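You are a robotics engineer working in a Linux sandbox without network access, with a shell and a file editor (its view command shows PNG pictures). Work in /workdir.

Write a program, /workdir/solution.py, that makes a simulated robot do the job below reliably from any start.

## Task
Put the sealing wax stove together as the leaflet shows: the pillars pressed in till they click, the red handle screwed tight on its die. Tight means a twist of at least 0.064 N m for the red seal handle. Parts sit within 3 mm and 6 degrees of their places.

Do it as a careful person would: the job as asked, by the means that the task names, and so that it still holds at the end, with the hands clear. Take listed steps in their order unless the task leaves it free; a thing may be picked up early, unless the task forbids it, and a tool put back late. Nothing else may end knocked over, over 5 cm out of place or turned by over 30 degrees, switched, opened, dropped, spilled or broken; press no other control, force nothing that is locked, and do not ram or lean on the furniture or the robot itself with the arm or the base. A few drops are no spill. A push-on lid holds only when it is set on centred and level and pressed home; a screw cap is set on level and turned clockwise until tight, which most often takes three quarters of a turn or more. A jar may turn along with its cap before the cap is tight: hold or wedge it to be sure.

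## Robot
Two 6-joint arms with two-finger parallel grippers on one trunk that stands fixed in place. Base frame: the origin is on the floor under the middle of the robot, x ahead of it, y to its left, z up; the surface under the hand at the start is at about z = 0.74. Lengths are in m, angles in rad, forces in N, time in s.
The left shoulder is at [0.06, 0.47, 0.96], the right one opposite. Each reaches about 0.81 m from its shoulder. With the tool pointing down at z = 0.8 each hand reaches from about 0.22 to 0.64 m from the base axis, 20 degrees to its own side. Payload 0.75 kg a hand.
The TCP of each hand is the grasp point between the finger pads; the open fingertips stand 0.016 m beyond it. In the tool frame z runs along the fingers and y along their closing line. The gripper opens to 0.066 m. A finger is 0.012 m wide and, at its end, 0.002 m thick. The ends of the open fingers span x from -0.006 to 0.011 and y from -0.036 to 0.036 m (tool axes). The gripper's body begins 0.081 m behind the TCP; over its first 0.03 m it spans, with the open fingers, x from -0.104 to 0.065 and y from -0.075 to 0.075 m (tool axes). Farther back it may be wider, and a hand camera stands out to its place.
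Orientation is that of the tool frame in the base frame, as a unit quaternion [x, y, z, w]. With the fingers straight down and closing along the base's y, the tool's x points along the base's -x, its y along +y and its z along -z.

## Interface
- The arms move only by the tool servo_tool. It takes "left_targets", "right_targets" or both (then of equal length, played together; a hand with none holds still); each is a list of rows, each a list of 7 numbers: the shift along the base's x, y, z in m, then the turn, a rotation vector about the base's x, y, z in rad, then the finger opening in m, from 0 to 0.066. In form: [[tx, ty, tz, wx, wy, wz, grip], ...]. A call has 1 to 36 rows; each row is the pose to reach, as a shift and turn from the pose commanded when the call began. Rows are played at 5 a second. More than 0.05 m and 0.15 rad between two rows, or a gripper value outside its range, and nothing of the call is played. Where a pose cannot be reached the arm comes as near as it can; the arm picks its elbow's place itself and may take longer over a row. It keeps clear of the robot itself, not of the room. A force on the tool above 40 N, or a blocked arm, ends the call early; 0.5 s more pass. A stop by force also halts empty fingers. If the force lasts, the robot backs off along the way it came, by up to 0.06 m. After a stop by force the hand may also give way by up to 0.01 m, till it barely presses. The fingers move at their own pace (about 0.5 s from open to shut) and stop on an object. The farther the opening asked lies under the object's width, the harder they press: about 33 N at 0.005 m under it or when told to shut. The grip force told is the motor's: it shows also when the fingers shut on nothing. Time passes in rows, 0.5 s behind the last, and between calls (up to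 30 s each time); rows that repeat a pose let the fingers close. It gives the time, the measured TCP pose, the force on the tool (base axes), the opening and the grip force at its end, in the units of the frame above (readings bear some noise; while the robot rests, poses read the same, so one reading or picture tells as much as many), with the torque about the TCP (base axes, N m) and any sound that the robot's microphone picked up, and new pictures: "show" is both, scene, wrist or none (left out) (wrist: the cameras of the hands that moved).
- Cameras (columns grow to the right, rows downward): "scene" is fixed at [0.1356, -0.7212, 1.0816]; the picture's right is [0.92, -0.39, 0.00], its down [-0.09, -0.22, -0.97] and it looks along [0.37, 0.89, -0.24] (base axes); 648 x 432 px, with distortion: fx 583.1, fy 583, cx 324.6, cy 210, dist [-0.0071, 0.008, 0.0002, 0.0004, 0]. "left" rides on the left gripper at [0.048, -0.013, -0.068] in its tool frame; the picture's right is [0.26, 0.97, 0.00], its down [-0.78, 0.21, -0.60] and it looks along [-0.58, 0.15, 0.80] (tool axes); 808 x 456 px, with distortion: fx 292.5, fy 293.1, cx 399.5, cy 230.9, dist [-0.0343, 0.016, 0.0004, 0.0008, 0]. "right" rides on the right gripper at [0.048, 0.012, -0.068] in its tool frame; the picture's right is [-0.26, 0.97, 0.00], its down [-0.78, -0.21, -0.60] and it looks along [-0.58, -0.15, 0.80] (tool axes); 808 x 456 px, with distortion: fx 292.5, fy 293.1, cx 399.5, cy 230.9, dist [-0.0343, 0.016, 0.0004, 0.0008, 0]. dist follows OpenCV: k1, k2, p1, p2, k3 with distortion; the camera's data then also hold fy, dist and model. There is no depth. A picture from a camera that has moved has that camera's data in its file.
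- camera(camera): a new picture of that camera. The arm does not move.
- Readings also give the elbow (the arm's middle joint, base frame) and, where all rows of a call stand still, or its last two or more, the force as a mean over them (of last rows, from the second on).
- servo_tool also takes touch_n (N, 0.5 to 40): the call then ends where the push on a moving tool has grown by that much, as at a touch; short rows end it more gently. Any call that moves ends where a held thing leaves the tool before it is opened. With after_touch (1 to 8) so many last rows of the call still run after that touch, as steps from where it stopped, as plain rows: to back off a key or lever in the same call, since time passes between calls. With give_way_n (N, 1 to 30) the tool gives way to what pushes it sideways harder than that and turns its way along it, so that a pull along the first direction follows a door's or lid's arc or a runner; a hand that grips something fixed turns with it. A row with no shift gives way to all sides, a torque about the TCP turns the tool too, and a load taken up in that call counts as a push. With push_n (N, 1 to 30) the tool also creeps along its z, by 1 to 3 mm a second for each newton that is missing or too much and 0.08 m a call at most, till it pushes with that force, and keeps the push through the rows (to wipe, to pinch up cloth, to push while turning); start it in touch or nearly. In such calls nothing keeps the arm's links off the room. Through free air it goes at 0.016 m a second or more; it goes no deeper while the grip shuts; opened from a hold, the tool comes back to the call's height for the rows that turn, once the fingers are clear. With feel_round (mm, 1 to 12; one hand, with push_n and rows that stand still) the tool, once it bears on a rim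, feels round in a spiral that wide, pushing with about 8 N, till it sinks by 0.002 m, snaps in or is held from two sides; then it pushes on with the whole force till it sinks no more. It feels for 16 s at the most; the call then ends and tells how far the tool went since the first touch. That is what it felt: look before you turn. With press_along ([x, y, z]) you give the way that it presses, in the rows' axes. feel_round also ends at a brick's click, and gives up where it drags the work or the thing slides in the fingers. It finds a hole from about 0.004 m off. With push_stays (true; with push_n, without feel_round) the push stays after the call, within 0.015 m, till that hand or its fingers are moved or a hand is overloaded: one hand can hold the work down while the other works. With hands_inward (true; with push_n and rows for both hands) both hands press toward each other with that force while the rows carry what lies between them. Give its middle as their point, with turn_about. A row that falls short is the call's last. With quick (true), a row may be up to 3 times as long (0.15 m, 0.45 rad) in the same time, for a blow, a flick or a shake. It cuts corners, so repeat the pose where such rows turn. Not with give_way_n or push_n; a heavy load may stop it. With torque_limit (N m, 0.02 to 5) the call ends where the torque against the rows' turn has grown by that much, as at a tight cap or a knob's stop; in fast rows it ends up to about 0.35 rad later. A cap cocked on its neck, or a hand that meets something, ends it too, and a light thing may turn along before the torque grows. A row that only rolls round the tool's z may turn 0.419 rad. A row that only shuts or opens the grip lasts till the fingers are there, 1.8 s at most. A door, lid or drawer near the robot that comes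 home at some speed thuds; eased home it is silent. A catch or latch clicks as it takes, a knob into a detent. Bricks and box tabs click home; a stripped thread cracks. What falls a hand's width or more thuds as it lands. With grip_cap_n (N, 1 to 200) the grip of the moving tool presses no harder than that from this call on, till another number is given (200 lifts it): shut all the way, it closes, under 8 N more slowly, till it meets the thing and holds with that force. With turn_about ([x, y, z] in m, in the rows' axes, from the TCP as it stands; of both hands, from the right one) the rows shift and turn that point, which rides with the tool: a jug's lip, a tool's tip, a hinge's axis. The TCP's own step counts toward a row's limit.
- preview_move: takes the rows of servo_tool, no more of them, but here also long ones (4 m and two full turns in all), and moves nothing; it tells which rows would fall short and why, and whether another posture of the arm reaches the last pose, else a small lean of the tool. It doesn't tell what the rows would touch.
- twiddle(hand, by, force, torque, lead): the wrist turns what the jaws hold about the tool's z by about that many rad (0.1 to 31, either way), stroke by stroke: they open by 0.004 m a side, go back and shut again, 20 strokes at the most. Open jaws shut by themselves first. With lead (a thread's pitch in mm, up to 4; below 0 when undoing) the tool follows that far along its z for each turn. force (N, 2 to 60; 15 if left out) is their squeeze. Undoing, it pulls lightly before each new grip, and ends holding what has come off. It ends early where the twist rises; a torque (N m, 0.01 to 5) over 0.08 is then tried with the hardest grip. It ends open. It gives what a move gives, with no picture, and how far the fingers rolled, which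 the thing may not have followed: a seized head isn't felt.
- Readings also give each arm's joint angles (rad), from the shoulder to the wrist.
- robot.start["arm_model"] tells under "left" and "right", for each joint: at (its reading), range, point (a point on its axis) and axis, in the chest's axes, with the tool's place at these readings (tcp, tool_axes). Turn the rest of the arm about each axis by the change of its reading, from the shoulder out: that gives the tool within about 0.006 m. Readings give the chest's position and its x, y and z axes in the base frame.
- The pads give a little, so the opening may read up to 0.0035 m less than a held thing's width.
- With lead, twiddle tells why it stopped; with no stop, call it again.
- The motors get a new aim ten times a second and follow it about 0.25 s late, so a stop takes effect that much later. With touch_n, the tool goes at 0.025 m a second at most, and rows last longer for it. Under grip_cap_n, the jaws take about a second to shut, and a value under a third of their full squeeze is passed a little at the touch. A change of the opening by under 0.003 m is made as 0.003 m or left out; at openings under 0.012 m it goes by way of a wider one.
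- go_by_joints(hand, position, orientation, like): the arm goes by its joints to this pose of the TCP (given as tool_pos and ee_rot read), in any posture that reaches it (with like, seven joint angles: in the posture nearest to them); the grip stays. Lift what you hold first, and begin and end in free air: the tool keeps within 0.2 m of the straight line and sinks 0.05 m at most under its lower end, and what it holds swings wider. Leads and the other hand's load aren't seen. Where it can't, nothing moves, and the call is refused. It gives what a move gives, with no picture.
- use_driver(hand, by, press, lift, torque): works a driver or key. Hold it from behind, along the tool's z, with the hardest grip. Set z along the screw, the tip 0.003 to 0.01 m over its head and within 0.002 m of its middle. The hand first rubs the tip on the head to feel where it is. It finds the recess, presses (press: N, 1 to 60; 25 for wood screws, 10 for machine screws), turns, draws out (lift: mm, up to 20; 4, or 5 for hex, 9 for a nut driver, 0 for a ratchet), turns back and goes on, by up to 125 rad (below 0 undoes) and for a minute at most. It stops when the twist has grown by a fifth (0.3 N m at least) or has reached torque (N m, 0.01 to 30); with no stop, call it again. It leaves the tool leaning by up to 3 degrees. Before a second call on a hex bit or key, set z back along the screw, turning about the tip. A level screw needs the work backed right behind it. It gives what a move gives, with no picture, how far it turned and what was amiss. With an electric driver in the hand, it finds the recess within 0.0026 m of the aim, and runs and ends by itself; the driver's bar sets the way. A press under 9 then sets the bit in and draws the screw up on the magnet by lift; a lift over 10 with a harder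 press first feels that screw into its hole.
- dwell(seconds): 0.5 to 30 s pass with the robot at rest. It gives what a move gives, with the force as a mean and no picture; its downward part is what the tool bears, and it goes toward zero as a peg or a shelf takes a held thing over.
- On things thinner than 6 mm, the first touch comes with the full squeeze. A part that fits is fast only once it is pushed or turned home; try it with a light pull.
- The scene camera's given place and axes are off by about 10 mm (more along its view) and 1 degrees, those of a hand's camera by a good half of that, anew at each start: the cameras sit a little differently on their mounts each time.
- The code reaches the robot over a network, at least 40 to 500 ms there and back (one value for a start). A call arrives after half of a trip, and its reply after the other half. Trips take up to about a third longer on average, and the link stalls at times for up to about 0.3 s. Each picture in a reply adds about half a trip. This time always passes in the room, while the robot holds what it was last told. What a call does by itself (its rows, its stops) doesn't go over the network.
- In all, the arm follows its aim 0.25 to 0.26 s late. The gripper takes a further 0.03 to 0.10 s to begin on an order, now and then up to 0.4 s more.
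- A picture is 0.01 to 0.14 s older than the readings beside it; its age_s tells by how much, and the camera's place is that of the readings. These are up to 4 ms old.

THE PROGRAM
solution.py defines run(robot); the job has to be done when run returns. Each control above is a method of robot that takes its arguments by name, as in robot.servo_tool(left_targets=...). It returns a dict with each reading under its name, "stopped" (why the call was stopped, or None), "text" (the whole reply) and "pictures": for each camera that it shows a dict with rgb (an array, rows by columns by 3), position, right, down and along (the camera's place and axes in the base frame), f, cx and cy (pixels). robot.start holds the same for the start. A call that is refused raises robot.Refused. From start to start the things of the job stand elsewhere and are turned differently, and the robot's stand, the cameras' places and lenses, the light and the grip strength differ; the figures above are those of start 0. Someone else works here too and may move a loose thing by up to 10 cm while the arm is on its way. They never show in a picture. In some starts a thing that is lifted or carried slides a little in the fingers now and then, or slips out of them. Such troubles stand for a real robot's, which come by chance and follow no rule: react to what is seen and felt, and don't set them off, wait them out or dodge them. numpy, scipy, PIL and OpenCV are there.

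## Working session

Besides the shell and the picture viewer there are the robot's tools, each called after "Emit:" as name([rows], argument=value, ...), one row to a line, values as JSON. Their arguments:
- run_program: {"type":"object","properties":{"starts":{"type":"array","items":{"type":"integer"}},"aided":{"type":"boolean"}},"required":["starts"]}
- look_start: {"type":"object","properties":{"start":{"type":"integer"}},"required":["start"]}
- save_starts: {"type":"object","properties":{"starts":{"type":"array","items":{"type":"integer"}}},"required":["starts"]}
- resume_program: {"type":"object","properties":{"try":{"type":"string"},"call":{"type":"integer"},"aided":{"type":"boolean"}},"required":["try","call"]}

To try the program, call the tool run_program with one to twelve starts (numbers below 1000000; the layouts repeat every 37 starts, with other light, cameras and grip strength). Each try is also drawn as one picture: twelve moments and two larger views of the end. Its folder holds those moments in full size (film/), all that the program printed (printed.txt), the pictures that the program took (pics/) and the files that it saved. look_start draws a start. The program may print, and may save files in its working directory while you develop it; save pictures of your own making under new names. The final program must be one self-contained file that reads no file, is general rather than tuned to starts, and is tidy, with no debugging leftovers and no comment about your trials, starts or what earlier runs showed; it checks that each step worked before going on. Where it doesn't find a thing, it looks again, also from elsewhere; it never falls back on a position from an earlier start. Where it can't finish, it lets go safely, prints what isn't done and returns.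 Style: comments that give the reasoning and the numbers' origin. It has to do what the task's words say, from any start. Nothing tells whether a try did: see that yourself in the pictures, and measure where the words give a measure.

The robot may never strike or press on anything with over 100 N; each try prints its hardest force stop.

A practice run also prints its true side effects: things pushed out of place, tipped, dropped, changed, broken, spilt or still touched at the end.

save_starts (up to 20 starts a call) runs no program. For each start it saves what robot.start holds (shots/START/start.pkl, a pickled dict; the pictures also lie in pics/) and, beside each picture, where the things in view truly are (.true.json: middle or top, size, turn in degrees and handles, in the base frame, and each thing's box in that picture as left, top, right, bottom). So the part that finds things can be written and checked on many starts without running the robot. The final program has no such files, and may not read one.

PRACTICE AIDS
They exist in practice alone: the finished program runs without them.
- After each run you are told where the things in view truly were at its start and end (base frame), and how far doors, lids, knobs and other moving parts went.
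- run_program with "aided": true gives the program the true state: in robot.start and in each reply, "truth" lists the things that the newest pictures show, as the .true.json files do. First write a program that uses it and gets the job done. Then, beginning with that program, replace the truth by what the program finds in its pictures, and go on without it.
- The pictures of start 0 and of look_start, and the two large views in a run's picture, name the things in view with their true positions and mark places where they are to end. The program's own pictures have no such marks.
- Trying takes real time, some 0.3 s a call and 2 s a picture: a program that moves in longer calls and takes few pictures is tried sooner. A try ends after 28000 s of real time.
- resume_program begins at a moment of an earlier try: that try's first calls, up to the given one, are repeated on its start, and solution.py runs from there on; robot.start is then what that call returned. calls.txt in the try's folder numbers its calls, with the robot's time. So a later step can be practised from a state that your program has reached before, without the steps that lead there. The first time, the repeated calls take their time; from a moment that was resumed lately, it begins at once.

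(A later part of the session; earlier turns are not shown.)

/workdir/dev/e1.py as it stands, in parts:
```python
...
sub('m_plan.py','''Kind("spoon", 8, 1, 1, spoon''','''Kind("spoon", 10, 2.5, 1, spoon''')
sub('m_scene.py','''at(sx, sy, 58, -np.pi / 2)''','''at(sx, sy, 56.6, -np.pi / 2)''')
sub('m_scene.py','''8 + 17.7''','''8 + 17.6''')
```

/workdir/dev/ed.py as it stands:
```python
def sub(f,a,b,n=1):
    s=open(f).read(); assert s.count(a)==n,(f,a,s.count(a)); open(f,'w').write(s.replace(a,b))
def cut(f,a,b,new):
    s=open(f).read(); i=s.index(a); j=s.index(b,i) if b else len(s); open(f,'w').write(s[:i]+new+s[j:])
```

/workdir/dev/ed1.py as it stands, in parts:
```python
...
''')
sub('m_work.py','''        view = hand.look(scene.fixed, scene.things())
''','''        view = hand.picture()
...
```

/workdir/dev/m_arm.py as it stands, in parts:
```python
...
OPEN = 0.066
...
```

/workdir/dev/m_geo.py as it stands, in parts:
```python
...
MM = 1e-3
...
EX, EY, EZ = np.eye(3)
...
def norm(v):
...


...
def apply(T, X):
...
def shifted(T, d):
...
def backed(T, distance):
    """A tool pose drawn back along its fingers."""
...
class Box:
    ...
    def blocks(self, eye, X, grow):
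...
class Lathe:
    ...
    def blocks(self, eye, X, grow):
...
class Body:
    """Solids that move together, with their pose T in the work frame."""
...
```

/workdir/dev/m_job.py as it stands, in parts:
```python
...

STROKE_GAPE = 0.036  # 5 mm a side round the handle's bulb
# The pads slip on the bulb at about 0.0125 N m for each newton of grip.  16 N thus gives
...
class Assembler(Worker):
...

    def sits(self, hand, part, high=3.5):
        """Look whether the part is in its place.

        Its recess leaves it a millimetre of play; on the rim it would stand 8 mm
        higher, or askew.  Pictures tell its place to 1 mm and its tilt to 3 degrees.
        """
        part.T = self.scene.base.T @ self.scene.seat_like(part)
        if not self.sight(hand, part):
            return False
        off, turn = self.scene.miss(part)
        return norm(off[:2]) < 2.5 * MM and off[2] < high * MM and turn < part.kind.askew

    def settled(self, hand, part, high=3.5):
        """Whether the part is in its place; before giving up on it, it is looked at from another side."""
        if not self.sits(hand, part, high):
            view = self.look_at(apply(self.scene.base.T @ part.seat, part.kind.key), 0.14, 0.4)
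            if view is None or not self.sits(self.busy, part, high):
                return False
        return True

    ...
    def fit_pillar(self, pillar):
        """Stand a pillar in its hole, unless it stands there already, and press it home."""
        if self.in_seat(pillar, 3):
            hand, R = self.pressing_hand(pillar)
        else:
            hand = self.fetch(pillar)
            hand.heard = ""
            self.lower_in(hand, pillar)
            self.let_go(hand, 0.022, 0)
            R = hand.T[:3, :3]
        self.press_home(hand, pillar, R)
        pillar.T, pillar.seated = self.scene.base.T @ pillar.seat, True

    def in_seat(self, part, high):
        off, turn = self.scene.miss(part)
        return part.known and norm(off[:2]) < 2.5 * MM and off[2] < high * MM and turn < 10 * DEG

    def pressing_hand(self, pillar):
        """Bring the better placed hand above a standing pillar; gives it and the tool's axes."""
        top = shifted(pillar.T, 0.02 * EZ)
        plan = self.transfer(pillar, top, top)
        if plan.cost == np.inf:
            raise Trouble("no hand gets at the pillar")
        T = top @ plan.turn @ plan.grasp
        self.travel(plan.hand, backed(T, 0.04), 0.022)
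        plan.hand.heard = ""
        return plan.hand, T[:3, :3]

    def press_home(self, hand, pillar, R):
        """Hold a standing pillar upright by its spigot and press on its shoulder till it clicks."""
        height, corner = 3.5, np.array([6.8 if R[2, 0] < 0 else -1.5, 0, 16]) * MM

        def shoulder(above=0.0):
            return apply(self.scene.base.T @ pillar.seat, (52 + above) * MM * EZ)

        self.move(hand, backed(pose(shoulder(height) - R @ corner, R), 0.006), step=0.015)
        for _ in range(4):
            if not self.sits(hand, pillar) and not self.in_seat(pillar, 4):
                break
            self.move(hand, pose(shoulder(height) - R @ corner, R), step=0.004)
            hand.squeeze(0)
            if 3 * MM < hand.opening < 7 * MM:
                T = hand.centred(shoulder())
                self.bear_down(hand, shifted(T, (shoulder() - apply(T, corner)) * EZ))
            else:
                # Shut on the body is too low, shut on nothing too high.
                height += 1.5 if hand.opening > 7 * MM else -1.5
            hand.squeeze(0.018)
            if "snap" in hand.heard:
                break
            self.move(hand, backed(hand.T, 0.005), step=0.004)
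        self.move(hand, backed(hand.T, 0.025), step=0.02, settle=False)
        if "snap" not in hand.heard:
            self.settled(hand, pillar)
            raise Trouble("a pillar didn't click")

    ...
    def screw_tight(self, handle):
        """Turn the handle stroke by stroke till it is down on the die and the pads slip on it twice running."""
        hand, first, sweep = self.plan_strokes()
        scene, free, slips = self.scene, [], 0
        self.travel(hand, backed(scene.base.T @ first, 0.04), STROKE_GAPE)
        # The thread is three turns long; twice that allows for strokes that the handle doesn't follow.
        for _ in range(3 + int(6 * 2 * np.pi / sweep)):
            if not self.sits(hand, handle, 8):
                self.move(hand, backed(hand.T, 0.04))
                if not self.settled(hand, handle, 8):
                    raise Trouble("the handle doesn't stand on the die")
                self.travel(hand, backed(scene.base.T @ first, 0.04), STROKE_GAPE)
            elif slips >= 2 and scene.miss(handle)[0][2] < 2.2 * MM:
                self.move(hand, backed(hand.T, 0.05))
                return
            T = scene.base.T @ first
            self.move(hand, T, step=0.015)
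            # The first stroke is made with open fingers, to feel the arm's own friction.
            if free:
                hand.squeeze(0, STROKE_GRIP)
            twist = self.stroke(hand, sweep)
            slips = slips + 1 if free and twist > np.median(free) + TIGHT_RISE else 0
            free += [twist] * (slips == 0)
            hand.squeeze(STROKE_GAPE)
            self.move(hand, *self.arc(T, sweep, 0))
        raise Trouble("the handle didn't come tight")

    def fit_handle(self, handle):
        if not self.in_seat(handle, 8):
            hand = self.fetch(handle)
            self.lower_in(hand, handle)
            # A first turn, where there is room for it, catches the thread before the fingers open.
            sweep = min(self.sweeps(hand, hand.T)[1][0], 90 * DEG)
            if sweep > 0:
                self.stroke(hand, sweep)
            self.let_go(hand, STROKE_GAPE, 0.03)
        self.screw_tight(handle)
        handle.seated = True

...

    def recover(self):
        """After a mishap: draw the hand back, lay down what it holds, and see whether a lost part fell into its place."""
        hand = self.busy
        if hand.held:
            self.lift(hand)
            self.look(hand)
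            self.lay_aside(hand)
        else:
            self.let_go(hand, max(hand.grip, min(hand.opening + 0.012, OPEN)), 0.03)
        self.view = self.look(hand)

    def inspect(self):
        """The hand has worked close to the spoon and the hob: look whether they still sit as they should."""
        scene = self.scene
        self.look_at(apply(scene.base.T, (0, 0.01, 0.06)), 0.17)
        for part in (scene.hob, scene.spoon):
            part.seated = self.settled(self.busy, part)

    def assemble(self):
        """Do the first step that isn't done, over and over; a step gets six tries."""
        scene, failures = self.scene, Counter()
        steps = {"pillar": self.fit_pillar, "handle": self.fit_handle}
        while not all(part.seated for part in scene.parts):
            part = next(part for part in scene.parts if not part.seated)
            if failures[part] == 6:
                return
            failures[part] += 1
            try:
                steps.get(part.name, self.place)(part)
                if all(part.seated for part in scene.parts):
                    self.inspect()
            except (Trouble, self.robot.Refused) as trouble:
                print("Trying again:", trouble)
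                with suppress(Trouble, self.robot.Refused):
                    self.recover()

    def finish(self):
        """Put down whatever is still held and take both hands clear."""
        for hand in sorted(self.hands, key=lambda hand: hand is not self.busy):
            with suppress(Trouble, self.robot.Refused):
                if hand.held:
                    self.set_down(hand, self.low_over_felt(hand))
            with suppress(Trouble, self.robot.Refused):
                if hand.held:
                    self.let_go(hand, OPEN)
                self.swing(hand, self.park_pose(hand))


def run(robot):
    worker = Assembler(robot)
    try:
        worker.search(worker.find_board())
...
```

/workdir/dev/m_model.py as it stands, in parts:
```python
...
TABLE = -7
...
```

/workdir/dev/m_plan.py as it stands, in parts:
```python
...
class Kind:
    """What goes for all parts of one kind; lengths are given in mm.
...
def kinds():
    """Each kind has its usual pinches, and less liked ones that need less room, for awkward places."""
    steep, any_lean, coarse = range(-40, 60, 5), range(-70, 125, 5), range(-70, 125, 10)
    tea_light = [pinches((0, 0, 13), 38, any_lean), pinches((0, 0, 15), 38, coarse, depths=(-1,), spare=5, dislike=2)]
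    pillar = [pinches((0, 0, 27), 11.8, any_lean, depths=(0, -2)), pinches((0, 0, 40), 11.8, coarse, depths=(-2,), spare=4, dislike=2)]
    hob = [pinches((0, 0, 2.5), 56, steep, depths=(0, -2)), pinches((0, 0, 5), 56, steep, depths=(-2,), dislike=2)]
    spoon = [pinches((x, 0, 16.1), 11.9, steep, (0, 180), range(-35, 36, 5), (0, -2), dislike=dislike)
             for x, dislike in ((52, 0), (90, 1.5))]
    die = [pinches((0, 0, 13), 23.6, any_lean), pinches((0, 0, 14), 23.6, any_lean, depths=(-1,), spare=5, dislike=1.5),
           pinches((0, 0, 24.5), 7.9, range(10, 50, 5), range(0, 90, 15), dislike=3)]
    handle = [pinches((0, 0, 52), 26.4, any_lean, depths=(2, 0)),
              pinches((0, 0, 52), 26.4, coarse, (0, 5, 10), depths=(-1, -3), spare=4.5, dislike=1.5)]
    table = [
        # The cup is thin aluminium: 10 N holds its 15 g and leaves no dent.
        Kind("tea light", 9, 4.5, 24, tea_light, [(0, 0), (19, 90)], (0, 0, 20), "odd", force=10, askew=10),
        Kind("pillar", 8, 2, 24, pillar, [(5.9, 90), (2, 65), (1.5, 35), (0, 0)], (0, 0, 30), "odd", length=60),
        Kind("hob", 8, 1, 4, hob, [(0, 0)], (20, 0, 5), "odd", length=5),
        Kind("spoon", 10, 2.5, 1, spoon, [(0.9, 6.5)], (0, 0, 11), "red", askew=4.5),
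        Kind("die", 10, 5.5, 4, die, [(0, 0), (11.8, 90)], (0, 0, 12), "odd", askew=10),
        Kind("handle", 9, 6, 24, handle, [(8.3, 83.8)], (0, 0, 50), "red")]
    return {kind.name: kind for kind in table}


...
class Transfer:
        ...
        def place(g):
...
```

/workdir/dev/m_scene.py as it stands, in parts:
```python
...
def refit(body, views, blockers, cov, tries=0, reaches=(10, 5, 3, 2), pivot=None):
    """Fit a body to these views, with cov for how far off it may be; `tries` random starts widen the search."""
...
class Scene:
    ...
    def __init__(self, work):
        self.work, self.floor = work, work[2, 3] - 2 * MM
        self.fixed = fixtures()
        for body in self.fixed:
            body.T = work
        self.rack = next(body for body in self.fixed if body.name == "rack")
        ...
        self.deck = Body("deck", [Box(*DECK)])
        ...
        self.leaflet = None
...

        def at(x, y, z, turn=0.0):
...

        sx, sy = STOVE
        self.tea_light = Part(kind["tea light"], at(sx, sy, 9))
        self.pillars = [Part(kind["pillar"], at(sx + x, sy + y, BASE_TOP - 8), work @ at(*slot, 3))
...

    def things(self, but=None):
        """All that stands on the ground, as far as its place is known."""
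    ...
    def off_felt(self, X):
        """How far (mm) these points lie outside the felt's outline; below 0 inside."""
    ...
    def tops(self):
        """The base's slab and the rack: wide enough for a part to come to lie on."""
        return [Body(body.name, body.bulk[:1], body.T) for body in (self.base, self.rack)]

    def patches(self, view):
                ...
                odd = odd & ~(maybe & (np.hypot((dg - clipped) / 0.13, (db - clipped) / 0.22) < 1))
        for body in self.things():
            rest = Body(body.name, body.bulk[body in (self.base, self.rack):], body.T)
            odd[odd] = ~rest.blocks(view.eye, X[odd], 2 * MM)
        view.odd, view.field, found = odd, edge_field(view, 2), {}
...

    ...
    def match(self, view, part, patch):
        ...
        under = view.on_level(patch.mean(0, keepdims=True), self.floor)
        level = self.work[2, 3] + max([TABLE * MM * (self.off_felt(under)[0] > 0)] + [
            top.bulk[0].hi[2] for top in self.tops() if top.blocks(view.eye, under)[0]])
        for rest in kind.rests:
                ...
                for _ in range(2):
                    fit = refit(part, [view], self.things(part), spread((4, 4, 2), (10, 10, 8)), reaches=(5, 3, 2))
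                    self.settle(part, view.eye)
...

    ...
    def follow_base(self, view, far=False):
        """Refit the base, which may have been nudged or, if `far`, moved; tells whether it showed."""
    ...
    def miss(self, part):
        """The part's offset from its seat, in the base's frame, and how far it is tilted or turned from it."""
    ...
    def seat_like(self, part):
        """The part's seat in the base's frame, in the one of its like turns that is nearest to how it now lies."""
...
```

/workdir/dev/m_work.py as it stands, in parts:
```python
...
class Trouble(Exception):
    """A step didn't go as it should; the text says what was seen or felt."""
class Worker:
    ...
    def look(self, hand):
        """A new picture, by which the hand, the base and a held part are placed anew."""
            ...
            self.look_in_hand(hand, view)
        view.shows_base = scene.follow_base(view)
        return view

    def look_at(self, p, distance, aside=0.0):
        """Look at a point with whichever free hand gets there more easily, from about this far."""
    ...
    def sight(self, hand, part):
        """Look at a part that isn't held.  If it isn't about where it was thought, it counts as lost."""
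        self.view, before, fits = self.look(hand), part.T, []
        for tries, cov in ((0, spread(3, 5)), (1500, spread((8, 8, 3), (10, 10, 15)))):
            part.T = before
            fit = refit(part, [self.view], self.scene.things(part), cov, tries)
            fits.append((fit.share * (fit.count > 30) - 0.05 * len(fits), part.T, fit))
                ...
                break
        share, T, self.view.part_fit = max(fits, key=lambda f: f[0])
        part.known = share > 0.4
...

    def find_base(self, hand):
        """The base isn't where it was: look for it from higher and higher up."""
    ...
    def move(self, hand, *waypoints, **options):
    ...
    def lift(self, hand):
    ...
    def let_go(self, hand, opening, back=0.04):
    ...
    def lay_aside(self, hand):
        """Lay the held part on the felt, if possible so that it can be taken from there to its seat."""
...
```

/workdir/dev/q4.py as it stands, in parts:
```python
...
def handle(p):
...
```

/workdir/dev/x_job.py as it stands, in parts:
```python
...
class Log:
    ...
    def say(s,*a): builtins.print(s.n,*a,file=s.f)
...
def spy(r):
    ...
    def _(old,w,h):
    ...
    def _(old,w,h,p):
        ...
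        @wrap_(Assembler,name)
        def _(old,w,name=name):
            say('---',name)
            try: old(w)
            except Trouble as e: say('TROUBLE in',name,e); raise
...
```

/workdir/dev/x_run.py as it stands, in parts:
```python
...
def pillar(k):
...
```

View /workdir/v/b.png

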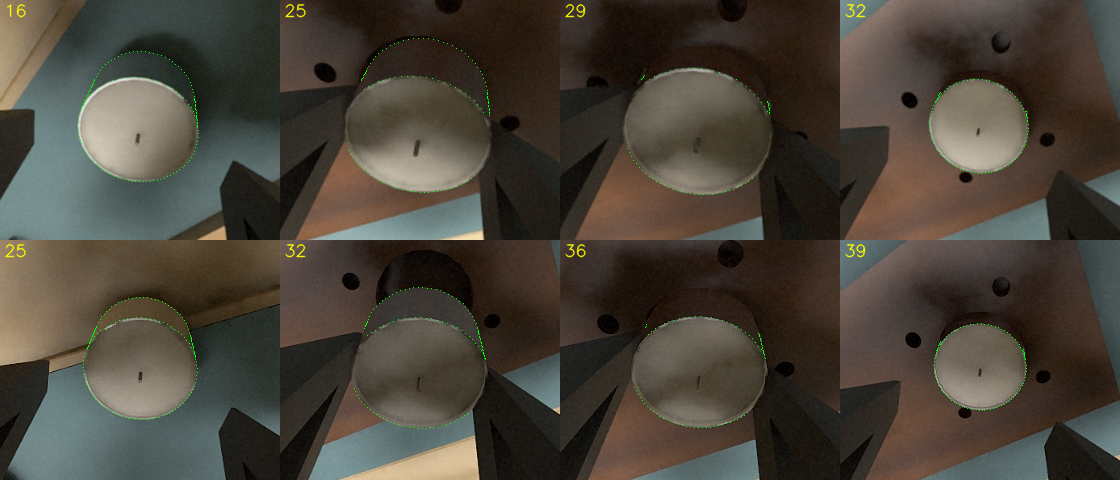

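```bash
cd /workdir/runs/015_start2; sed -n '22,40p' log.txt | cut -c1-170 | sed 's/ q \[.*//' | grep -v -E " (move|grip) "; cd /workdir/dev; sed -n 120,165p m_plan.py; sed -n 95,159p m_kin.py
```

```text
21 look 296/0.89 inn [ 0.1 -0.1  0.1 -0.   0.   0.1] base 544/0.73 [ 0.2 -0.6 -0.1  0.1]
21    held 122/0.65 slid [ 0.2  0.  -0.3 -0.2  0.   0.2] miss [-170.5  204.1   33.8] 0.9 true [-171.  253.   52.] t1 y-111.0
23 look 0/0.00 inn [ 0.  0. -0.  0. -0. -0.] base 408/0.85 [-1.8 -1.5  0.3  0. ]
23    held 122/0.63 slid [-0.1 -0.1 -0.  -0.6  1.3  0.5] miss [ 2.2  3.1 34.5] 1.5 true [ 2. 53. 53.] t1 y-97.0
25 look 0/0.00 inn [-0.  0. -0.  0. -0. -0.] base 504/0.83 [-1.5 -1.6  0.8  0.1]
25    held 122/0.82 slid [ 0.1  0.1  0.1  0.7 -1.2 -0.5] miss [-0.1  1.6 11.2] 1.1 true [-0. 52. 30.] t2 y-96.0
27 look 0/0.00 inn [ 0.  0. -0.  0. -0. -0.] base 525/0.83 [-1.6 -1.7  0.7  0.1]
27    held 88/0.78 slid [ 0.2 -0.  -0.6 -0.7 -4.3  0.3] miss [ 1.4 -1.1  8. ] 4.5 true [ 1. 50. 27.] t5 y-97.0
29 look 0/0.00 inn [ 0.  0. -0.  0. -0. -0.] base 465/0.82 [-1.4 -1.6  1.   0. ]
29    held 74/0.76 slid [-0.4  0.1  0.3 -0.1 -1.5  0. ] miss [ 0.2 -0.1  2.6] 1.4 true [-0. 51. 21.] t1 y-97.0
32 look 160/0.97 inn [ 0.2  0.3 -0.   0.1 -0.1 -0.1] base 456/0.85 [-0.6 -1.5  0.2 -0. ]
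32    sight tea light True 108/0.75 moved [ 0.8  0.1 -1.6 -1.  -0.   0. ] at [-1. 48. 19.] t1 miss [-0.  -0.2 -0.6] 0.9 true [-0. 51. 18.] t0 y-97.0


def cheapest(costs, extra, tries=150):
    """The index for which costs + extra(index) is least; extra is slow and never negative."""
    best, least = None, np.inf
    for k in np.argsort(costs, axis=None)[:tries]:
        index = np.unravel_index(k, costs.shape)
        if costs[index] + 0.2 >= least:
            break
        total = costs[index] + extra(*index)
        if total < least:
            best, least = index, total
    return best, least


def grasp_costs(hand, kind, T, floor):
    """The tool poses that hold a part at T, by its turn and by grasp, and their quick costs."""
    tools = T @ kind.turns[:, None] @ kind.grasps
    return tools, pose_costs(hand, tools, floor)


class Transfer:
    """The best way for one hand to take a part from one pose to another.

    The part, taken as turned by `turn` (which leaves it the same), is held by `grasp`.
    """

    def __init__(self, hand, kind, start, goal, bodies, floor):
        self.hand, self.goal = hand, goal
        (picks, pick_costs), (places, place_costs) = (grasp_costs(hand, kind, T, floor) for T in (start, goal))
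        least = pick_costs.min(0) + place_costs.min(0)

        def pick(g):
            return cheapest(pick_costs[:, g], lambda k: crowding(picks[k, g], kind.gapes[g], bodies), 8)

        def place(g):
            return cheapest(place_costs[:, g], lambda k: crowding(places[k, g], kind.widths[g] + 0.010, bodies), 8)

        def extra(g):
            cost = pick(g)[1]
            return cost + place(g)[1] - least[g] if cost < np.inf else cost

        best, self.cost = cheapest(least + kind.dislike, extra)
        if best is not None:
            self.grasp, self.width, self.gape = kind.grasps[best], kind.widths[best], kind.gapes[best]
            self.turn = kind.turns[pick(*best)[0]]
        T, axes, points = self.frames(q)
        # Rough shares of the arm's weight: at the elbow, the wrist and mid-hand.
        weights = ((0.40, points[2], 2), (0.35, points[3], 3), (0.25, (points[3] + T[:3, 3]) / 2, 6))
        torque = np.zeros(6)
        for share, place, joints in weights:
            torque[:joints] += share * (np.cross(place - points[:joints], -EZ) * axes[:joints]).sum(1)
        return torque / np.array([1, 0.5, 0.2, 0.025, 0.025, 1])


class PoseError:
    """A Kalman filter for how far the hand truly lies from where it is read.

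    The error is a sum of: an offset at each joint; a shift and turn fixed in the
    room; one fixed in the hand; bending and play under gravity; and a rest that
    is forgotten as the arm moves on.  The sigmas follow the robot's data sheet
    (some millimetres and 2 to 6 degrees in all).
    """

    SIGMA = np.r_[[0.008] * 3, [0.035] * 3, [0.006] * 3, [0.004] * 3, [0.001] * 3, [0.006] * 3,
                  [0.008] * 2, [0.02] * 2, [0.012] * 2]
    REST = np.array([0.0015, 0.0012, 0.0012, 0.007, 0.004, 0.007])

    def __init__(self, chain, q):
        self.chain, self.q = chain, q
        self.state = np.zeros(len(self.SIGMA) + 6)
        self.cov = np.diag(np.r_[self.SIGMA, self.REST] ** 2)

    def allow_turn(self, pivot, sigma):
        """Allow for the whole room being thought turned about an upright axis through this point."""
        way = np.zeros(len(self.state))
        way[0], way[6:9] = 1, np.cross(EZ, self.chain.shoulder - pivot)
        self.cov += sigma ** 2 * np.outer(way, way)

    def kept(self, q):
        return np.exp(-norm(q - self.q) / 0.5)

    def design(self, q):
        J, R, lever = self.chain.jacobian(q), self.chain.forward(q)[:3, :3], self.chain.levers(q)
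        return np.hstack([J, np.eye(6), np.kron(np.eye(2), R), J[:, 1:5] * lever[1:5],
                          J[:, 3:5] * np.tanh(lever[3:5] / 0.1), J])

    def at(self, q):
        """The error at these joint angles, as a change of pose about the TCP."""
        state = self.state.copy()
        state[-6:] *= self.kept(q)
        return self.design(q) @ state

    def advance(self, q):
        """Follow the arm to q; returns the covariance of the error there."""
        keep = np.r_[np.ones(len(self.SIGMA)), np.full(6, 0.97 * self.kept(q))]
        self.state = keep * self.state
        self.cov = np.outer(keep, keep) * self.cov
        self.cov[-6:, -6:] += np.diag((1 - keep[-6:] ** 2) * self.REST ** 2)
        self.q = q
        H = self.design(q)
        return H @ self.cov @ H.T + spread(0.2, 0.08)

    def correct(self, seen, info):
        """Take in a picture: `seen` is the fitted error, with this filter as its prior."""
        H = self.design(self.q)
        prior = H @ self.cov @ H.T + spread(0.2, 0.08)
        gain = self.cov @ H.T @ np.linalg.inv(prior)
        after = np.linalg.inv(np.linalg.inv(prior) + info)
        self.state = self.state + gain @ (seen - H @ self.state)
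        self.cov = self.cov - gain @ (prior - after) @ gain.T
```

```bash
cd /workdir/dev; cat > e2.py <<'E'
from ed import *
sub('m_scene.py','''at(sx, sy, 9))''','''at(sx, sy, 8))''')
sub('m_plan.py','''Kind("tea light", 9, 4.5,''','''Kind("tea light", 10, 5.5,''')
sub('m_scene.py','''        """The base's slab and the rack: wide enough for a part to come to lie on."""
        return [Body(body.name, body.bulk[:1], body.T) for body in (self.base, self.rack)]''','''        """The rack, the base's slab and the hob on its pillars: wide enough for a part to come to lie on."""
        return [Body(body.name, body.bulk[:1], body.T) for body in [self.rack, self.base] + [self.hob] * self.hob.seated]''')
sub('m_scene.py','''            rest = Body(body.name, body.bulk[body in (self.base, self.rack):], body.T)
            odd[odd] = ~rest.blocks(view.eye, X[odd], 2 * MM)''','''            rest = Body(body.name, body.bulk[body.name in [top.name for top in self.tops()]:], body.T)
            odd[odd] &= ~rest.blocks(view.eye, X[odd], 2 * MM) | on_hob[odd]''')
sub('m_scene.py','''        for body in self.things():
            rest =''','''        on_hob = grounds[-1][0] & self.hob.seated
        for body in self.things():
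            rest =''')
sub('m_scene.py','''        level = self.work[2, 3] + max([TABLE * MM * (self.off_felt(under)[0] > 0)] + [
            top.bulk[0].hi[2] for top in self.tops() if top.blocks(view.eye, under)[0]])''','''        level = max([self.work[2, 3] + TABLE * MM * (self.off_felt(under)[0] > 0)]
                    + [apply(top.T, top.bulk[0].hi)[2] for top in self.tops() if top.blocks(view.eye, under)[0]])''')
cut('m_job.py','''    def sits(self''','''    def settled(''','''    def sits(self, hand, part, rise=0.0):
        """Look whether the part is in its place, where it may yet stand `rise` too high.

        Its recess leaves it a millimetre of play; on the rim it would stand 8 mm
        higher, or askew.  Pictures tell its place to 1 mm and its tilt to 3 degrees.
        """
        scene = self.scene
        part.T = scene.base.T @ shifted(scene.seat_like(part), np.clip(scene.miss(part)[0][2], 0, rise) * EZ)
        return self.sight(hand, part) and self.in_seat(part, rise)

    def in_seat(self, part, rise=0.0):
        off, turn = self.scene.miss(part)
        return part.known and norm(off[:2]) < 2.5 * MM and off[2] < rise + 3.5 * MM and turn < part.kind.askew

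''')
cut('m_job.py','''    def settled(''','''    def place(''','''    def settled(self, hand, part, rise=0.0):
        """Whether the part is in its place; before giving up on it, it is looked at from another side."""
        if self.sits(hand, part, rise):
            return True
        self.look_at(apply(self.scene.base.T @ part.seat, part.kind.key), 0.14, 0.4)
        return self.sits(self.busy, part, rise)

''')
cut('m_job.py','''    def in_seat(self, part, high):''','''    def pressing_hand''','')
sub('m_job.py','self.in_seat(pillar, 3)','self.in_seat(pillar)')
sub('m_job.py','''        self.press_home(hand, pillar, R)
        pillar.T, pillar.seated = self.scene.base.T @ pillar.seat, True
''','''        self.press_home(hand, pillar, R)
''')
sub('m_job.py','''if not self.sits(hand, pillar) and not self.in_seat(pillar, 4):''','''if not self.sits(hand, pillar):''')
sub('m_job.py','''            if "snap" in hand.heard:
                break
            self.move(hand, backed(hand.T, 0.005), step=0.004)''','''            if "snap" in hand.heard:
                pillar.T, pillar.seated = self.scene.base.T @ pillar.seat, True
                break
            self.move(hand, backed(hand.T, 0.005), step=0.004)''')
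sub('m_job.py','''        if "snap" not in hand.heard:
            self.settled(hand, pillar)
''','''        if not pillar.seated:
''')
sub('m_plan.py','''(0, 0, 30), "odd", length=60)''','''(0, 0, 30), "odd", length=60,
             askew=10)''')
sub('m_job.py','self.sits(hand, handle, 8)','self.sits(hand, handle, THREAD)')
sub('m_job.py','self.settled(hand, handle, 8)','self.settled(hand, handle, THREAD)')
sub('m_job.py','self.in_seat(handle, 8)','self.in_seat(handle, THREAD)')
sub('m_job.py','''STROKE_GAPE = 0.036 ''','''THREAD = 4 * MM  # how far the handle sinks from being set on to being tight: three turns
STROKE_GAPE = 0.036 ''')
cut('m_job.py','''    def recover(self)''','''    def finish(''','''    def inspect(self):
        """Look from above whether the base and the loose parts on it are still in their places."""
        scene = self.scene
        view = self.look_at(apply(scene.base.T, (0, 0, 0.05)), 0.18) or self.look(self.busy)
        if not view.shows_base:
            self.find_base(self.busy)
        # Under the handle the die hardly shows, and it can't leave without the handle.
        for part in [scene.hob, scene.spoon] + [scene.die] * (not self.in_seat(scene.handle, THREAD)):
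            part.seated = part.seated and self.settled(self.busy, part)

    def recover(self, part):
        """After a mishap with this part: free the hand, and see how things stand."""
        hand = self.busy
        if hand.held:
            self.lift(hand)
            self.look(hand)
            self.lay_aside(hand)
        else:
            self.let_go(hand, max(hand.grip, min(hand.opening + 0.012, OPEN)), 0.03)
        self.inspect()
        # A part that was lost over its place may have fallen into it.
        if part and not part.known and norm(self.scene.miss(part)[0]) < 0.05:
            in_place = self.settled(self.busy, part, THREAD * (part is self.scene.handle))
            part.seated = in_place and part.name not in ("pillar", "handle")

    def assemble(self):
        """Do the first step that isn't done, over and over; eight mishaps at one step are the end."""
        parts, mishaps, upset = self.scene.parts, Counter(), False
        steps = {"pillar": self.fit_pillar, "handle": self.fit_handle}
        while max(mishaps.values(), default=0) < 8:
            part = next((part for part in parts if not part.seated), None)
            try:
                if upset:
                    self.recover(part)
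                    upset = False
                elif part:
                    steps.get(part.name, self.place)(part)
                else:
                    self.inspect()
                    if all(part.seated for part in parts):
                        return
                    raise Trouble("a part is no longer in its place")
            except (Trouble, self.robot.Refused) as trouble:
                print("Mishap:", trouble)
                mishaps[part] += 1
                upset = True

''')
sub('m_work.py','''        view.shows_base = scene.follow_base(view)
        return view''','''        view.shows_base, self.view = scene.follow_base(view), view
        return view''')
sub('m_work.py','''        self.view, before, fits = self.look(hand), part.T, []''','''        view, before, fits = self.look(hand), part.T, []''')
sub('m_work.py','''refit(part, [self.view], self''','''refit(part, [view], self''')
sub('m_work.py','''share, T, self.view.part_fit =''','''share, T, view.part_fit =''')
sub('x_job.py','''        def _(old,w,name=name):
            say('---',name)
            try: old(w)''','''        def _(old,w,*a,name=name):
            say('---',name)
            try: old(w,*a)''')
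E
python e2.py && python build.py x_job && cd .. && python -c "import solution" && cat > /workdir/dev/lo.sh <<'E'
#!/bin/bash
# digest of a run's log
for d in /workdir/runs/$1; do echo "== $(basename $d) $(tail -1 $d/log.txt)"; grep -E "TROUBLE|PLAN|!!|STROKES|False|scan" $d/log.txt | grep -v "snap None" | cut -c1-${2:-130}; echo "twists $(grep TWIST $d/log.txt | awk '{print $3}' | tr '\n' ' ') snaps $(grep -c 'snap' $d/log.txt)"; done
E
chmod +x /workdir/dev/lo.sh
```

```text
['x_job', 'm_job', 'm_work', 'm_scene', 'm_plan', 'm_find', 'm_arm', 'm_kin', 'm_fit', 'm_model', 'm_view', 'm_geo']
```

Emit:
run_program(starts=[2,4,26,35], aided=true)

```text
start 2: the program ran to its end; ended at 508 s after 293 calls; force stops 0; side effects: none; picture: runs/016_start2/film.png
truly, at the start (base frame, m): tea light middle [0.334, 0.283, 0.757], turned -111.0 degrees; copper hob plate middle [0.365, 0.14, 0.761], turned -90.0 degrees; wax melting spoon middle [0.387, -0.244, 0.754], turned 64.0 degrees; square brass seal die middle [0.474, -0.199, 0.76], turned -25.0 degrees; brass pillar middle [0.425, 0.24, 0.78], turned 90.0 degrees; brass pillar middle [0.425, 0.3, 0.78], turned 90.0 degrees; brass pillar middle [0.495, 0.24, 0.78], turned 90.0 degrees; brass pillar middle [0.495, 0.3, 0.78], turned 90.0 degrees; red seal handle middle [0.387, -0.019, 0.759], turned 67.0 degrees; wax project board middle [0.455, 0.05, 0.75], turned -90.0 degrees; walnut stove base middle [0.505, 0.03, 0.784], turned -90.0 degrees
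truly, at the end (base frame, m): tea light middle [0.504, 0.082, 0.765], turned -112.0 degrees; copper hob plate middle [0.503, 0.082, 0.812], turned -90.0 degrees; wax melting spoon middle [0.503, 0.037, 0.814], turned -89.0 degrees; square brass seal die middle [0.479, -0.039, 0.768], turned -93.0 degrees; brass pillar middle [0.525, 0.102, 0.787], turned 46.0 degrees; brass pillar middle [0.483, 0.102, 0.787], turned 75.0 degrees; brass pillar middle [0.525, 0.06, 0.787], turned 75.0 degrees; brass pillar middle [0.483, 0.06, 0.787], turned 75.0 degrees; red seal handle middle [0.479, -0.039, 0.807], turned 175.0 degrees; wax project board middle [0.455, 0.05, 0.75], turned -90.0 degrees
The stove is assembled.

start 4: the program ran to its end; ended at 343 s after 286 calls; force stops 0; side effects: none; picture: runs/016_start4/film.png
truly, at the start (base frame, m): tea light middle [0.493, 0.364, 0.757], turned 134.0 degrees; copper hob plate middle [0.415, 0.14, 0.761], turned -90.0 degrees; wax melting spoon middle [0.411, -0.126, 0.758], turned -80.0 degrees; square brass seal die middle [0.674, -0.262, 0.758], turned -17.0 degrees; brass pillar middle [0.475, 0.24, 0.78], turned 90.0 degrees; brass pillar middle [0.475, 0.3, 0.78], turned 90.0 degrees; brass pillar middle [0.545, 0.24, 0.78], turned 90.0 degrees; brass pillar middle [0.545, 0.3, 0.78], turned 90.0 degrees; red seal handle middle [0.719, -0.193, 0.752], turned 158.0 degrees; wax project board middle [0.505, 0.05, 0.75], turned -90.0 degrees; walnut stove base middle [0.555, 0.03, 0.784], turned -90.0 degrees
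truly, at the end (base frame, m): tea light middle [0.554, 0.081, 0.765], turned 114.0 degrees; copper hob plate middle [0.554, 0.081, 0.812], turned -90.0 degrees; wax melting spoon middle [0.555, 0.035, 0.814], turned -90.0 degrees; square brass seal die middle [0.53, -0.04, 0.768], turned 90.0 degrees; brass pillar middle [0.575, 0.101, 0.787], turned 75.0 degrees; brass pillar middle [0.533, 0.101, 0.787], turned 75.0 degrees; brass pillar middle [0.575, 0.059, 0.787], turned 75.0 degrees; brass pillar middle [0.533, 0.059, 0.787], turned 61.0 degrees; red seal handle middle [0.719, -0.193, 0.752], turned 158.0 degrees; wax project board middle [0.505, 0.05, 0.75], turned -90.0 degrees
Mishap: the die can't be set as it sits in the fingers
Mishap: no hand gets at the handle
Mishap: no hand gets at the handle
Mishap: no hand gets at the handle
Mishap: no hand gets at the handle
Mishap: no hand gets at the handle
Mishap: no hand gets at the handle
Mishap: no hand gets at the handle
Mishap: no hand gets at the handle
Not done: handle.

start 26: the program ran to its end; ended at 779 s after 478 calls; force stops 0; side effects: none; picture: runs/016_start26/film.png
truly, at the start (base frame, m): tea light middle [0.291, 0.334, 0.757], turned -40.0 degrees; copper hob plate middle [0.365, 0.19, 0.761], turned -90.0 degrees; wax melting spoon middle [0.385, -0.147, 0.758], turned 40.0 degrees; square brass seal die middle [0.543, -0.26, 0.753], turned 75.0 degrees; brass pillar middle [0.425, 0.29, 0.78], turned 90.0 degrees; brass pillar middle [0.425, 0.35, 0.78], turned 90.0 degrees; brass pillar middle [0.495, 0.29, 0.78], turned 90.0 degrees; brass pillar middle [0.495, 0.35, 0.78], turned 90.0 degrees; red seal handle middle [0.369, 0.015, 0.759], turned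 53.0 degrees; wax project board middle [0.455, 0.1, 0.75], turned -90.0 degrees; walnut stove base middle [0.505, 0.08, 0.784], turned -90.0 degrees; wax stove leaflet middle [0.757, 0.065, 0.873], turned -87.0 degrees
truly, at the end (base frame, m): tea light middle [0.504, 0.131, 0.765], turned 35.0 degrees; copper hob plate middle [0.504, 0.131, 0.812], turned -89.0 degrees; wax melting spoon middle [0.505, 0.087, 0.814], turned -89.0 degrees; square brass seal die middle [0.48, 0.011, 0.768], turned 177.0 degrees; brass pillar middle [0.525, 0.152, 0.787], turned 89.0 degrees; brass pillar middle [0.483, 0.152, 0.787], turned 75.0 degrees; brass pillar middle [0.525, 0.11, 0.787], turned 61.0 degrees; brass pillar middle [0.483, 0.11, 0.787], turned 92.0 degrees; red seal handle middle [0.48, 0.011, 0.809], turned 85.0 degrees; wax project board middle [0.455, 0.1, 0.75], turned -90.0 degrees; keepsake box middle [0.465, -0.635, 0.755], turned -90.0 degrees; walnut stove base middle [0.504, 0.081, 0.784], turned -90.0 degrees; folded red t-shirt middle [0.5, -0.637, 0.775], turned -89.0 degrees; folded green t-shirt middle [0.508, -0.636, 0.754], turned -91.0 degrees
Mishap: the handle didn't go into its place
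Mishap: the handle didn't go into its place
Mishap: the handle didn't go into its place
Mishap: a part is no longer in its place
The stove is assembled.

start 35: the program ran to its end; ended at 636 s after 356 calls; force stops 0; side effects: none; picture: runs/016_start35/film.png
truly, at the start (base frame, m): tea light middle [0.458, 0.398, 0.756], turned -166.0 degrees; copper hob plate middle [0.365, 0.14, 0.761], turned -90.0 degrees; wax melting spoon middle [0.329, -0.2, 0.75], turned 0.0 degrees; square brass seal die middle [0.628, -0.182, 0.757], turned -12.0 degrees; brass pillar middle [0.425, 0.24, 0.78], turned 90.0 degrees; brass pillar middle [0.425, 0.3, 0.78], turned 90.0 degrees; brass pillar middle [0.495, 0.24, 0.78], turned 90.0 degrees; brass pillar middle [0.495, 0.3, 0.78], turned 90.0 degrees; red seal handle middle [0.305, -0.035, 0.759], turned 157.0 degrees; wax project board middle [0.455, 0.05, 0.75], turned -90.0 degrees; walnut stove base middle [0.505, 0.03, 0.784], turned -90.0 degrees
truly, at the end (base frame, m): tea light middle [0.504, 0.081, 0.765], turned 59.0 degrees; copper hob plate middle [0.505, 0.081, 0.812], turned -90.0 degrees; wax melting spoon middle [0.505, 0.036, 0.814], turned -90.0 degrees; square brass seal die middle [0.48, -0.039, 0.768], turned -3.0 degrees; brass pillar middle [0.526, 0.102, 0.787], turned 44.0 degrees; brass pillar middle [0.484, 0.102, 0.787], turned 75.0 degrees; brass pillar middle [0.526, 0.06, 0.787], turned 74.0 degrees; brass pillar middle [0.484, 0.06, 0.787], turned 92.0 degrees; red seal handle middle [0.48, -0.039, 0.807], turned 178.0 degrees; wax project board middle [0.455, 0.05, 0.75], turned -90.0 degrees
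Mishap: the fingers shut to 6.3 mm on the die
Mishap: the die slipped out of the fingers
The stove is assembled.
```

```bash
cd /workdir; dev/lo.sh '016_*' 110 | grep -v "PLAN pillar"
```

```text
== 016_start2 293 END real 1015
8 scan 7.6s die 1.57 OK d0.36 [ -31. -229.    9.]; spoon 1.40 OK d0.33 [-140. -313.   15.]; handle 1.07 cut  d
8 scan 0.4s tea light 1.34  d0.31 [-171.  253.   10.]
11 scan 0.5s tea light 1.67 OK d0.18 [-170.  253.   10.]
13 scan 0.5s handle 1.75 OK d0.18 [-119.  -48.   15.]
13 PLAN tea light left 0.3 direct lean 10 side 0 spare 9
145 PLAN hob left 0.1 direct lean 15 side 0 spare 5
163 PLAN spoon right 1.3 direct lean 35 side -7 spare 9
186 PLAN die right 0.5 direct lean 15 side 0 spare 9
204 PLAN handle right 2.0 direct lean 45 side -4 spare 9
225 STROKES right 140 lean 25
twists 0.16 0.06 0.10 0.09 0.09 0.09 0.04 0.10 0.08 0.28 0.33  snaps 4
== 016_start26 478 END real 1579
8 scan 4.8s die 1.60 OK d0.39 [  37. -340.    3.]; tea light 1.13  d0.31 [-151. -254.   10.]
8 scan 1.9s handle 1.29 cut  d0.44 [-147.  -96.   12.]; tea light 0.87 cut  d0.42 [-144.  -71.   19.]
11 scan 2.4s handle 1.70 OK d0.19 [-136.  -65.   14.]
13 scan 1.7s spoon 1.60 OK d0.18 [-154. -256.    6.]
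16 scan 0.2s 
18 scan 1.3s tea light 1.72 OK d0.25 [-215.  254.    8.]
18 PLAN tea light left 0.7 direct lean 10 side 1 spare 9
160 PLAN hob left 0.1 direct lean 10 side 0 spare 5
181 PLAN spoon right 0.9 aside lean 5 side 4 spare 9
200 PLAN spoon left 0.3 direct lean 25 side -3 spare 9
222 PLAN die right 1.3 direct lean 25 side 1 spare 9
244 PLAN handle right 1.9 direct lean 30 side 10 spare 9
273 TROUBLE the handle didn't go into its place
287 PLAN handle right 1.7 direct lean 30 side 0 spare 9
317 TROUBLE the handle didn't go into its place
331 PLAN handle right 1.6 direct lean 30 side -0 spare 9
364 TROUBLE the handle didn't go into its place
378 PLAN handle right 1.7 direct lean 30 side 0 spare 9
399 STROKES left 125 lean 35
440    sight spoon False 352/0.29 moved [ 0.  -0.1  0.   0.1 -0.   0. ] at [-1.  7. 68.] t0 miss [ 0. -0.  0.]
449    sight spoon False 377/0.26 moved [-0.  0.  0.  0.  0.  0.] at [-1.  7. 68.] t0 miss [-0.  0. -0.] 0.0 t
449 scan 0.9s spoon 0.94  d0.13 [-20.  44.  73.]
451 scan 0.8s spoon 1.22 OK d0.18 [-20.  44.  73.]
451 PLAN spoon left 0.1 direct lean 20 side 3 spare 9
twists 0.07 -0.01 0.14 0.17 0.12 0.18  snaps 4
== 016_start35 356 END real 1227
8 scan 7.2s handle 1.76 OK d0.36 [-200.  -64.   14.]
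8 scan 1.6s tea light 1.18  d0.36 [-46. 369.   8.]; die 1.14  d0.37 [-42. 375.   5.]; tea light 0.80 cut  d0.5
11 scan 1.0s tea light 1.41 OK d0.18 [-47. 368.   8.]
13 scan 1.7s die 1.37  d0.47 [ 122. -212.    5.]
15 scan 2.3s 
18 scan 1.1s die 1.37 OK d0.18 [ 122. -212.    4.]
20 scan 0.8s spoon 1.56 OK d0.27 [-221. -231.   -1.]
20 PLAN tea light left 0.6 direct lean 10 side -0 spare 9
162 PLAN hob left 0.1 direct lean 15 side 0 spare 5
182 PLAN spoon right 2.4 direct lean 40 side 0 spare 9
204 PLAN die right 1.6 direct lean 35 side -2 spare 9
209    !! None None OUT OF REACH
211    !! None None OUT OF REACH
213    !! None None OUT OF REACH
216 TROUBLE the fingers shut to 6.3 mm on the die
223 PLAN die right 2.0 direct lean 45 side -0 spare 9
233    !! None stopped in row 4 (right hand): the held thing left the tool; the commanded pose is now the meas
233 TROUBLE the die slipped out of the fingers
240 scan 1.1s 
242 scan 0.6s die 1.47 OK d0.26 [ 123. -210.    5.]
242 PLAN die right 1.6 direct lean 40 side -0 spare 9
260 PLAN handle right 1.7 direct lean 30 side -2 spare 9
282 STROKES right 130 lean 25
twists 0.11 0.12 0.08 0.14 0.15 0.09 0.13 0.07 0.08 0.09 0.38 0.33  snaps 4
== 016_start4 286 END real 663
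8 scan 7.7s spoon 1.61 OK d0.35 [-153. -112.    8.]
8 scan 2.6s tea light 1.44 OK d0.37 [-63. 334.  11.]
11 scan 1.3s die 1.63 OK d0.28 [ 118. -292.    6.]; handle 1.50 OK d0.32 [ 164. -224.    5.]
11 PLAN tea light left 0.5 direct lean 20 side -1 spare 9
144 PLAN hob left 0.3 direct lean 25 side 0 spare 5
162 PLAN spoon left 0.9 direct lean 40 side 2 spare 9
181 PLAN die right 2.3 direct lean 50 side -6 spare 9
187 PLAN die right 3.4 direct lean 60 side -6 spare 9
196 TROUBLE the die can't be set as it sits in the fingers
209 PLAN die right 2.2 direct lean 50 side -1 spare 9
212 PLAN die left 1.8 aside lean 30 side 3 spare 9
215    sight die False 169/0.42 moved [-0.  0. -0.  0.  0.  0.] at [-158.  -74.   20.] t78 true [-162.  -80.  
215 scan 1.2s die 1.55 OK d0.17 [-163.  -79.    9.]
215 PLAN die right 1.0 direct lean 25 side -0 spare 9
234 TROUBLE no hand gets at the handle
242 TROUBLE no hand gets at the handle
249 TROUBLE no hand gets at the handle
256 TROUBLE no hand gets at the handle
263 TROUBLE no hand gets at the handle
270 TROUBLE no hand gets at the handle
277 TROUBLE no hand gets at the handle
284 TROUBLE no hand gets at the handle
twists  snaps 4
```

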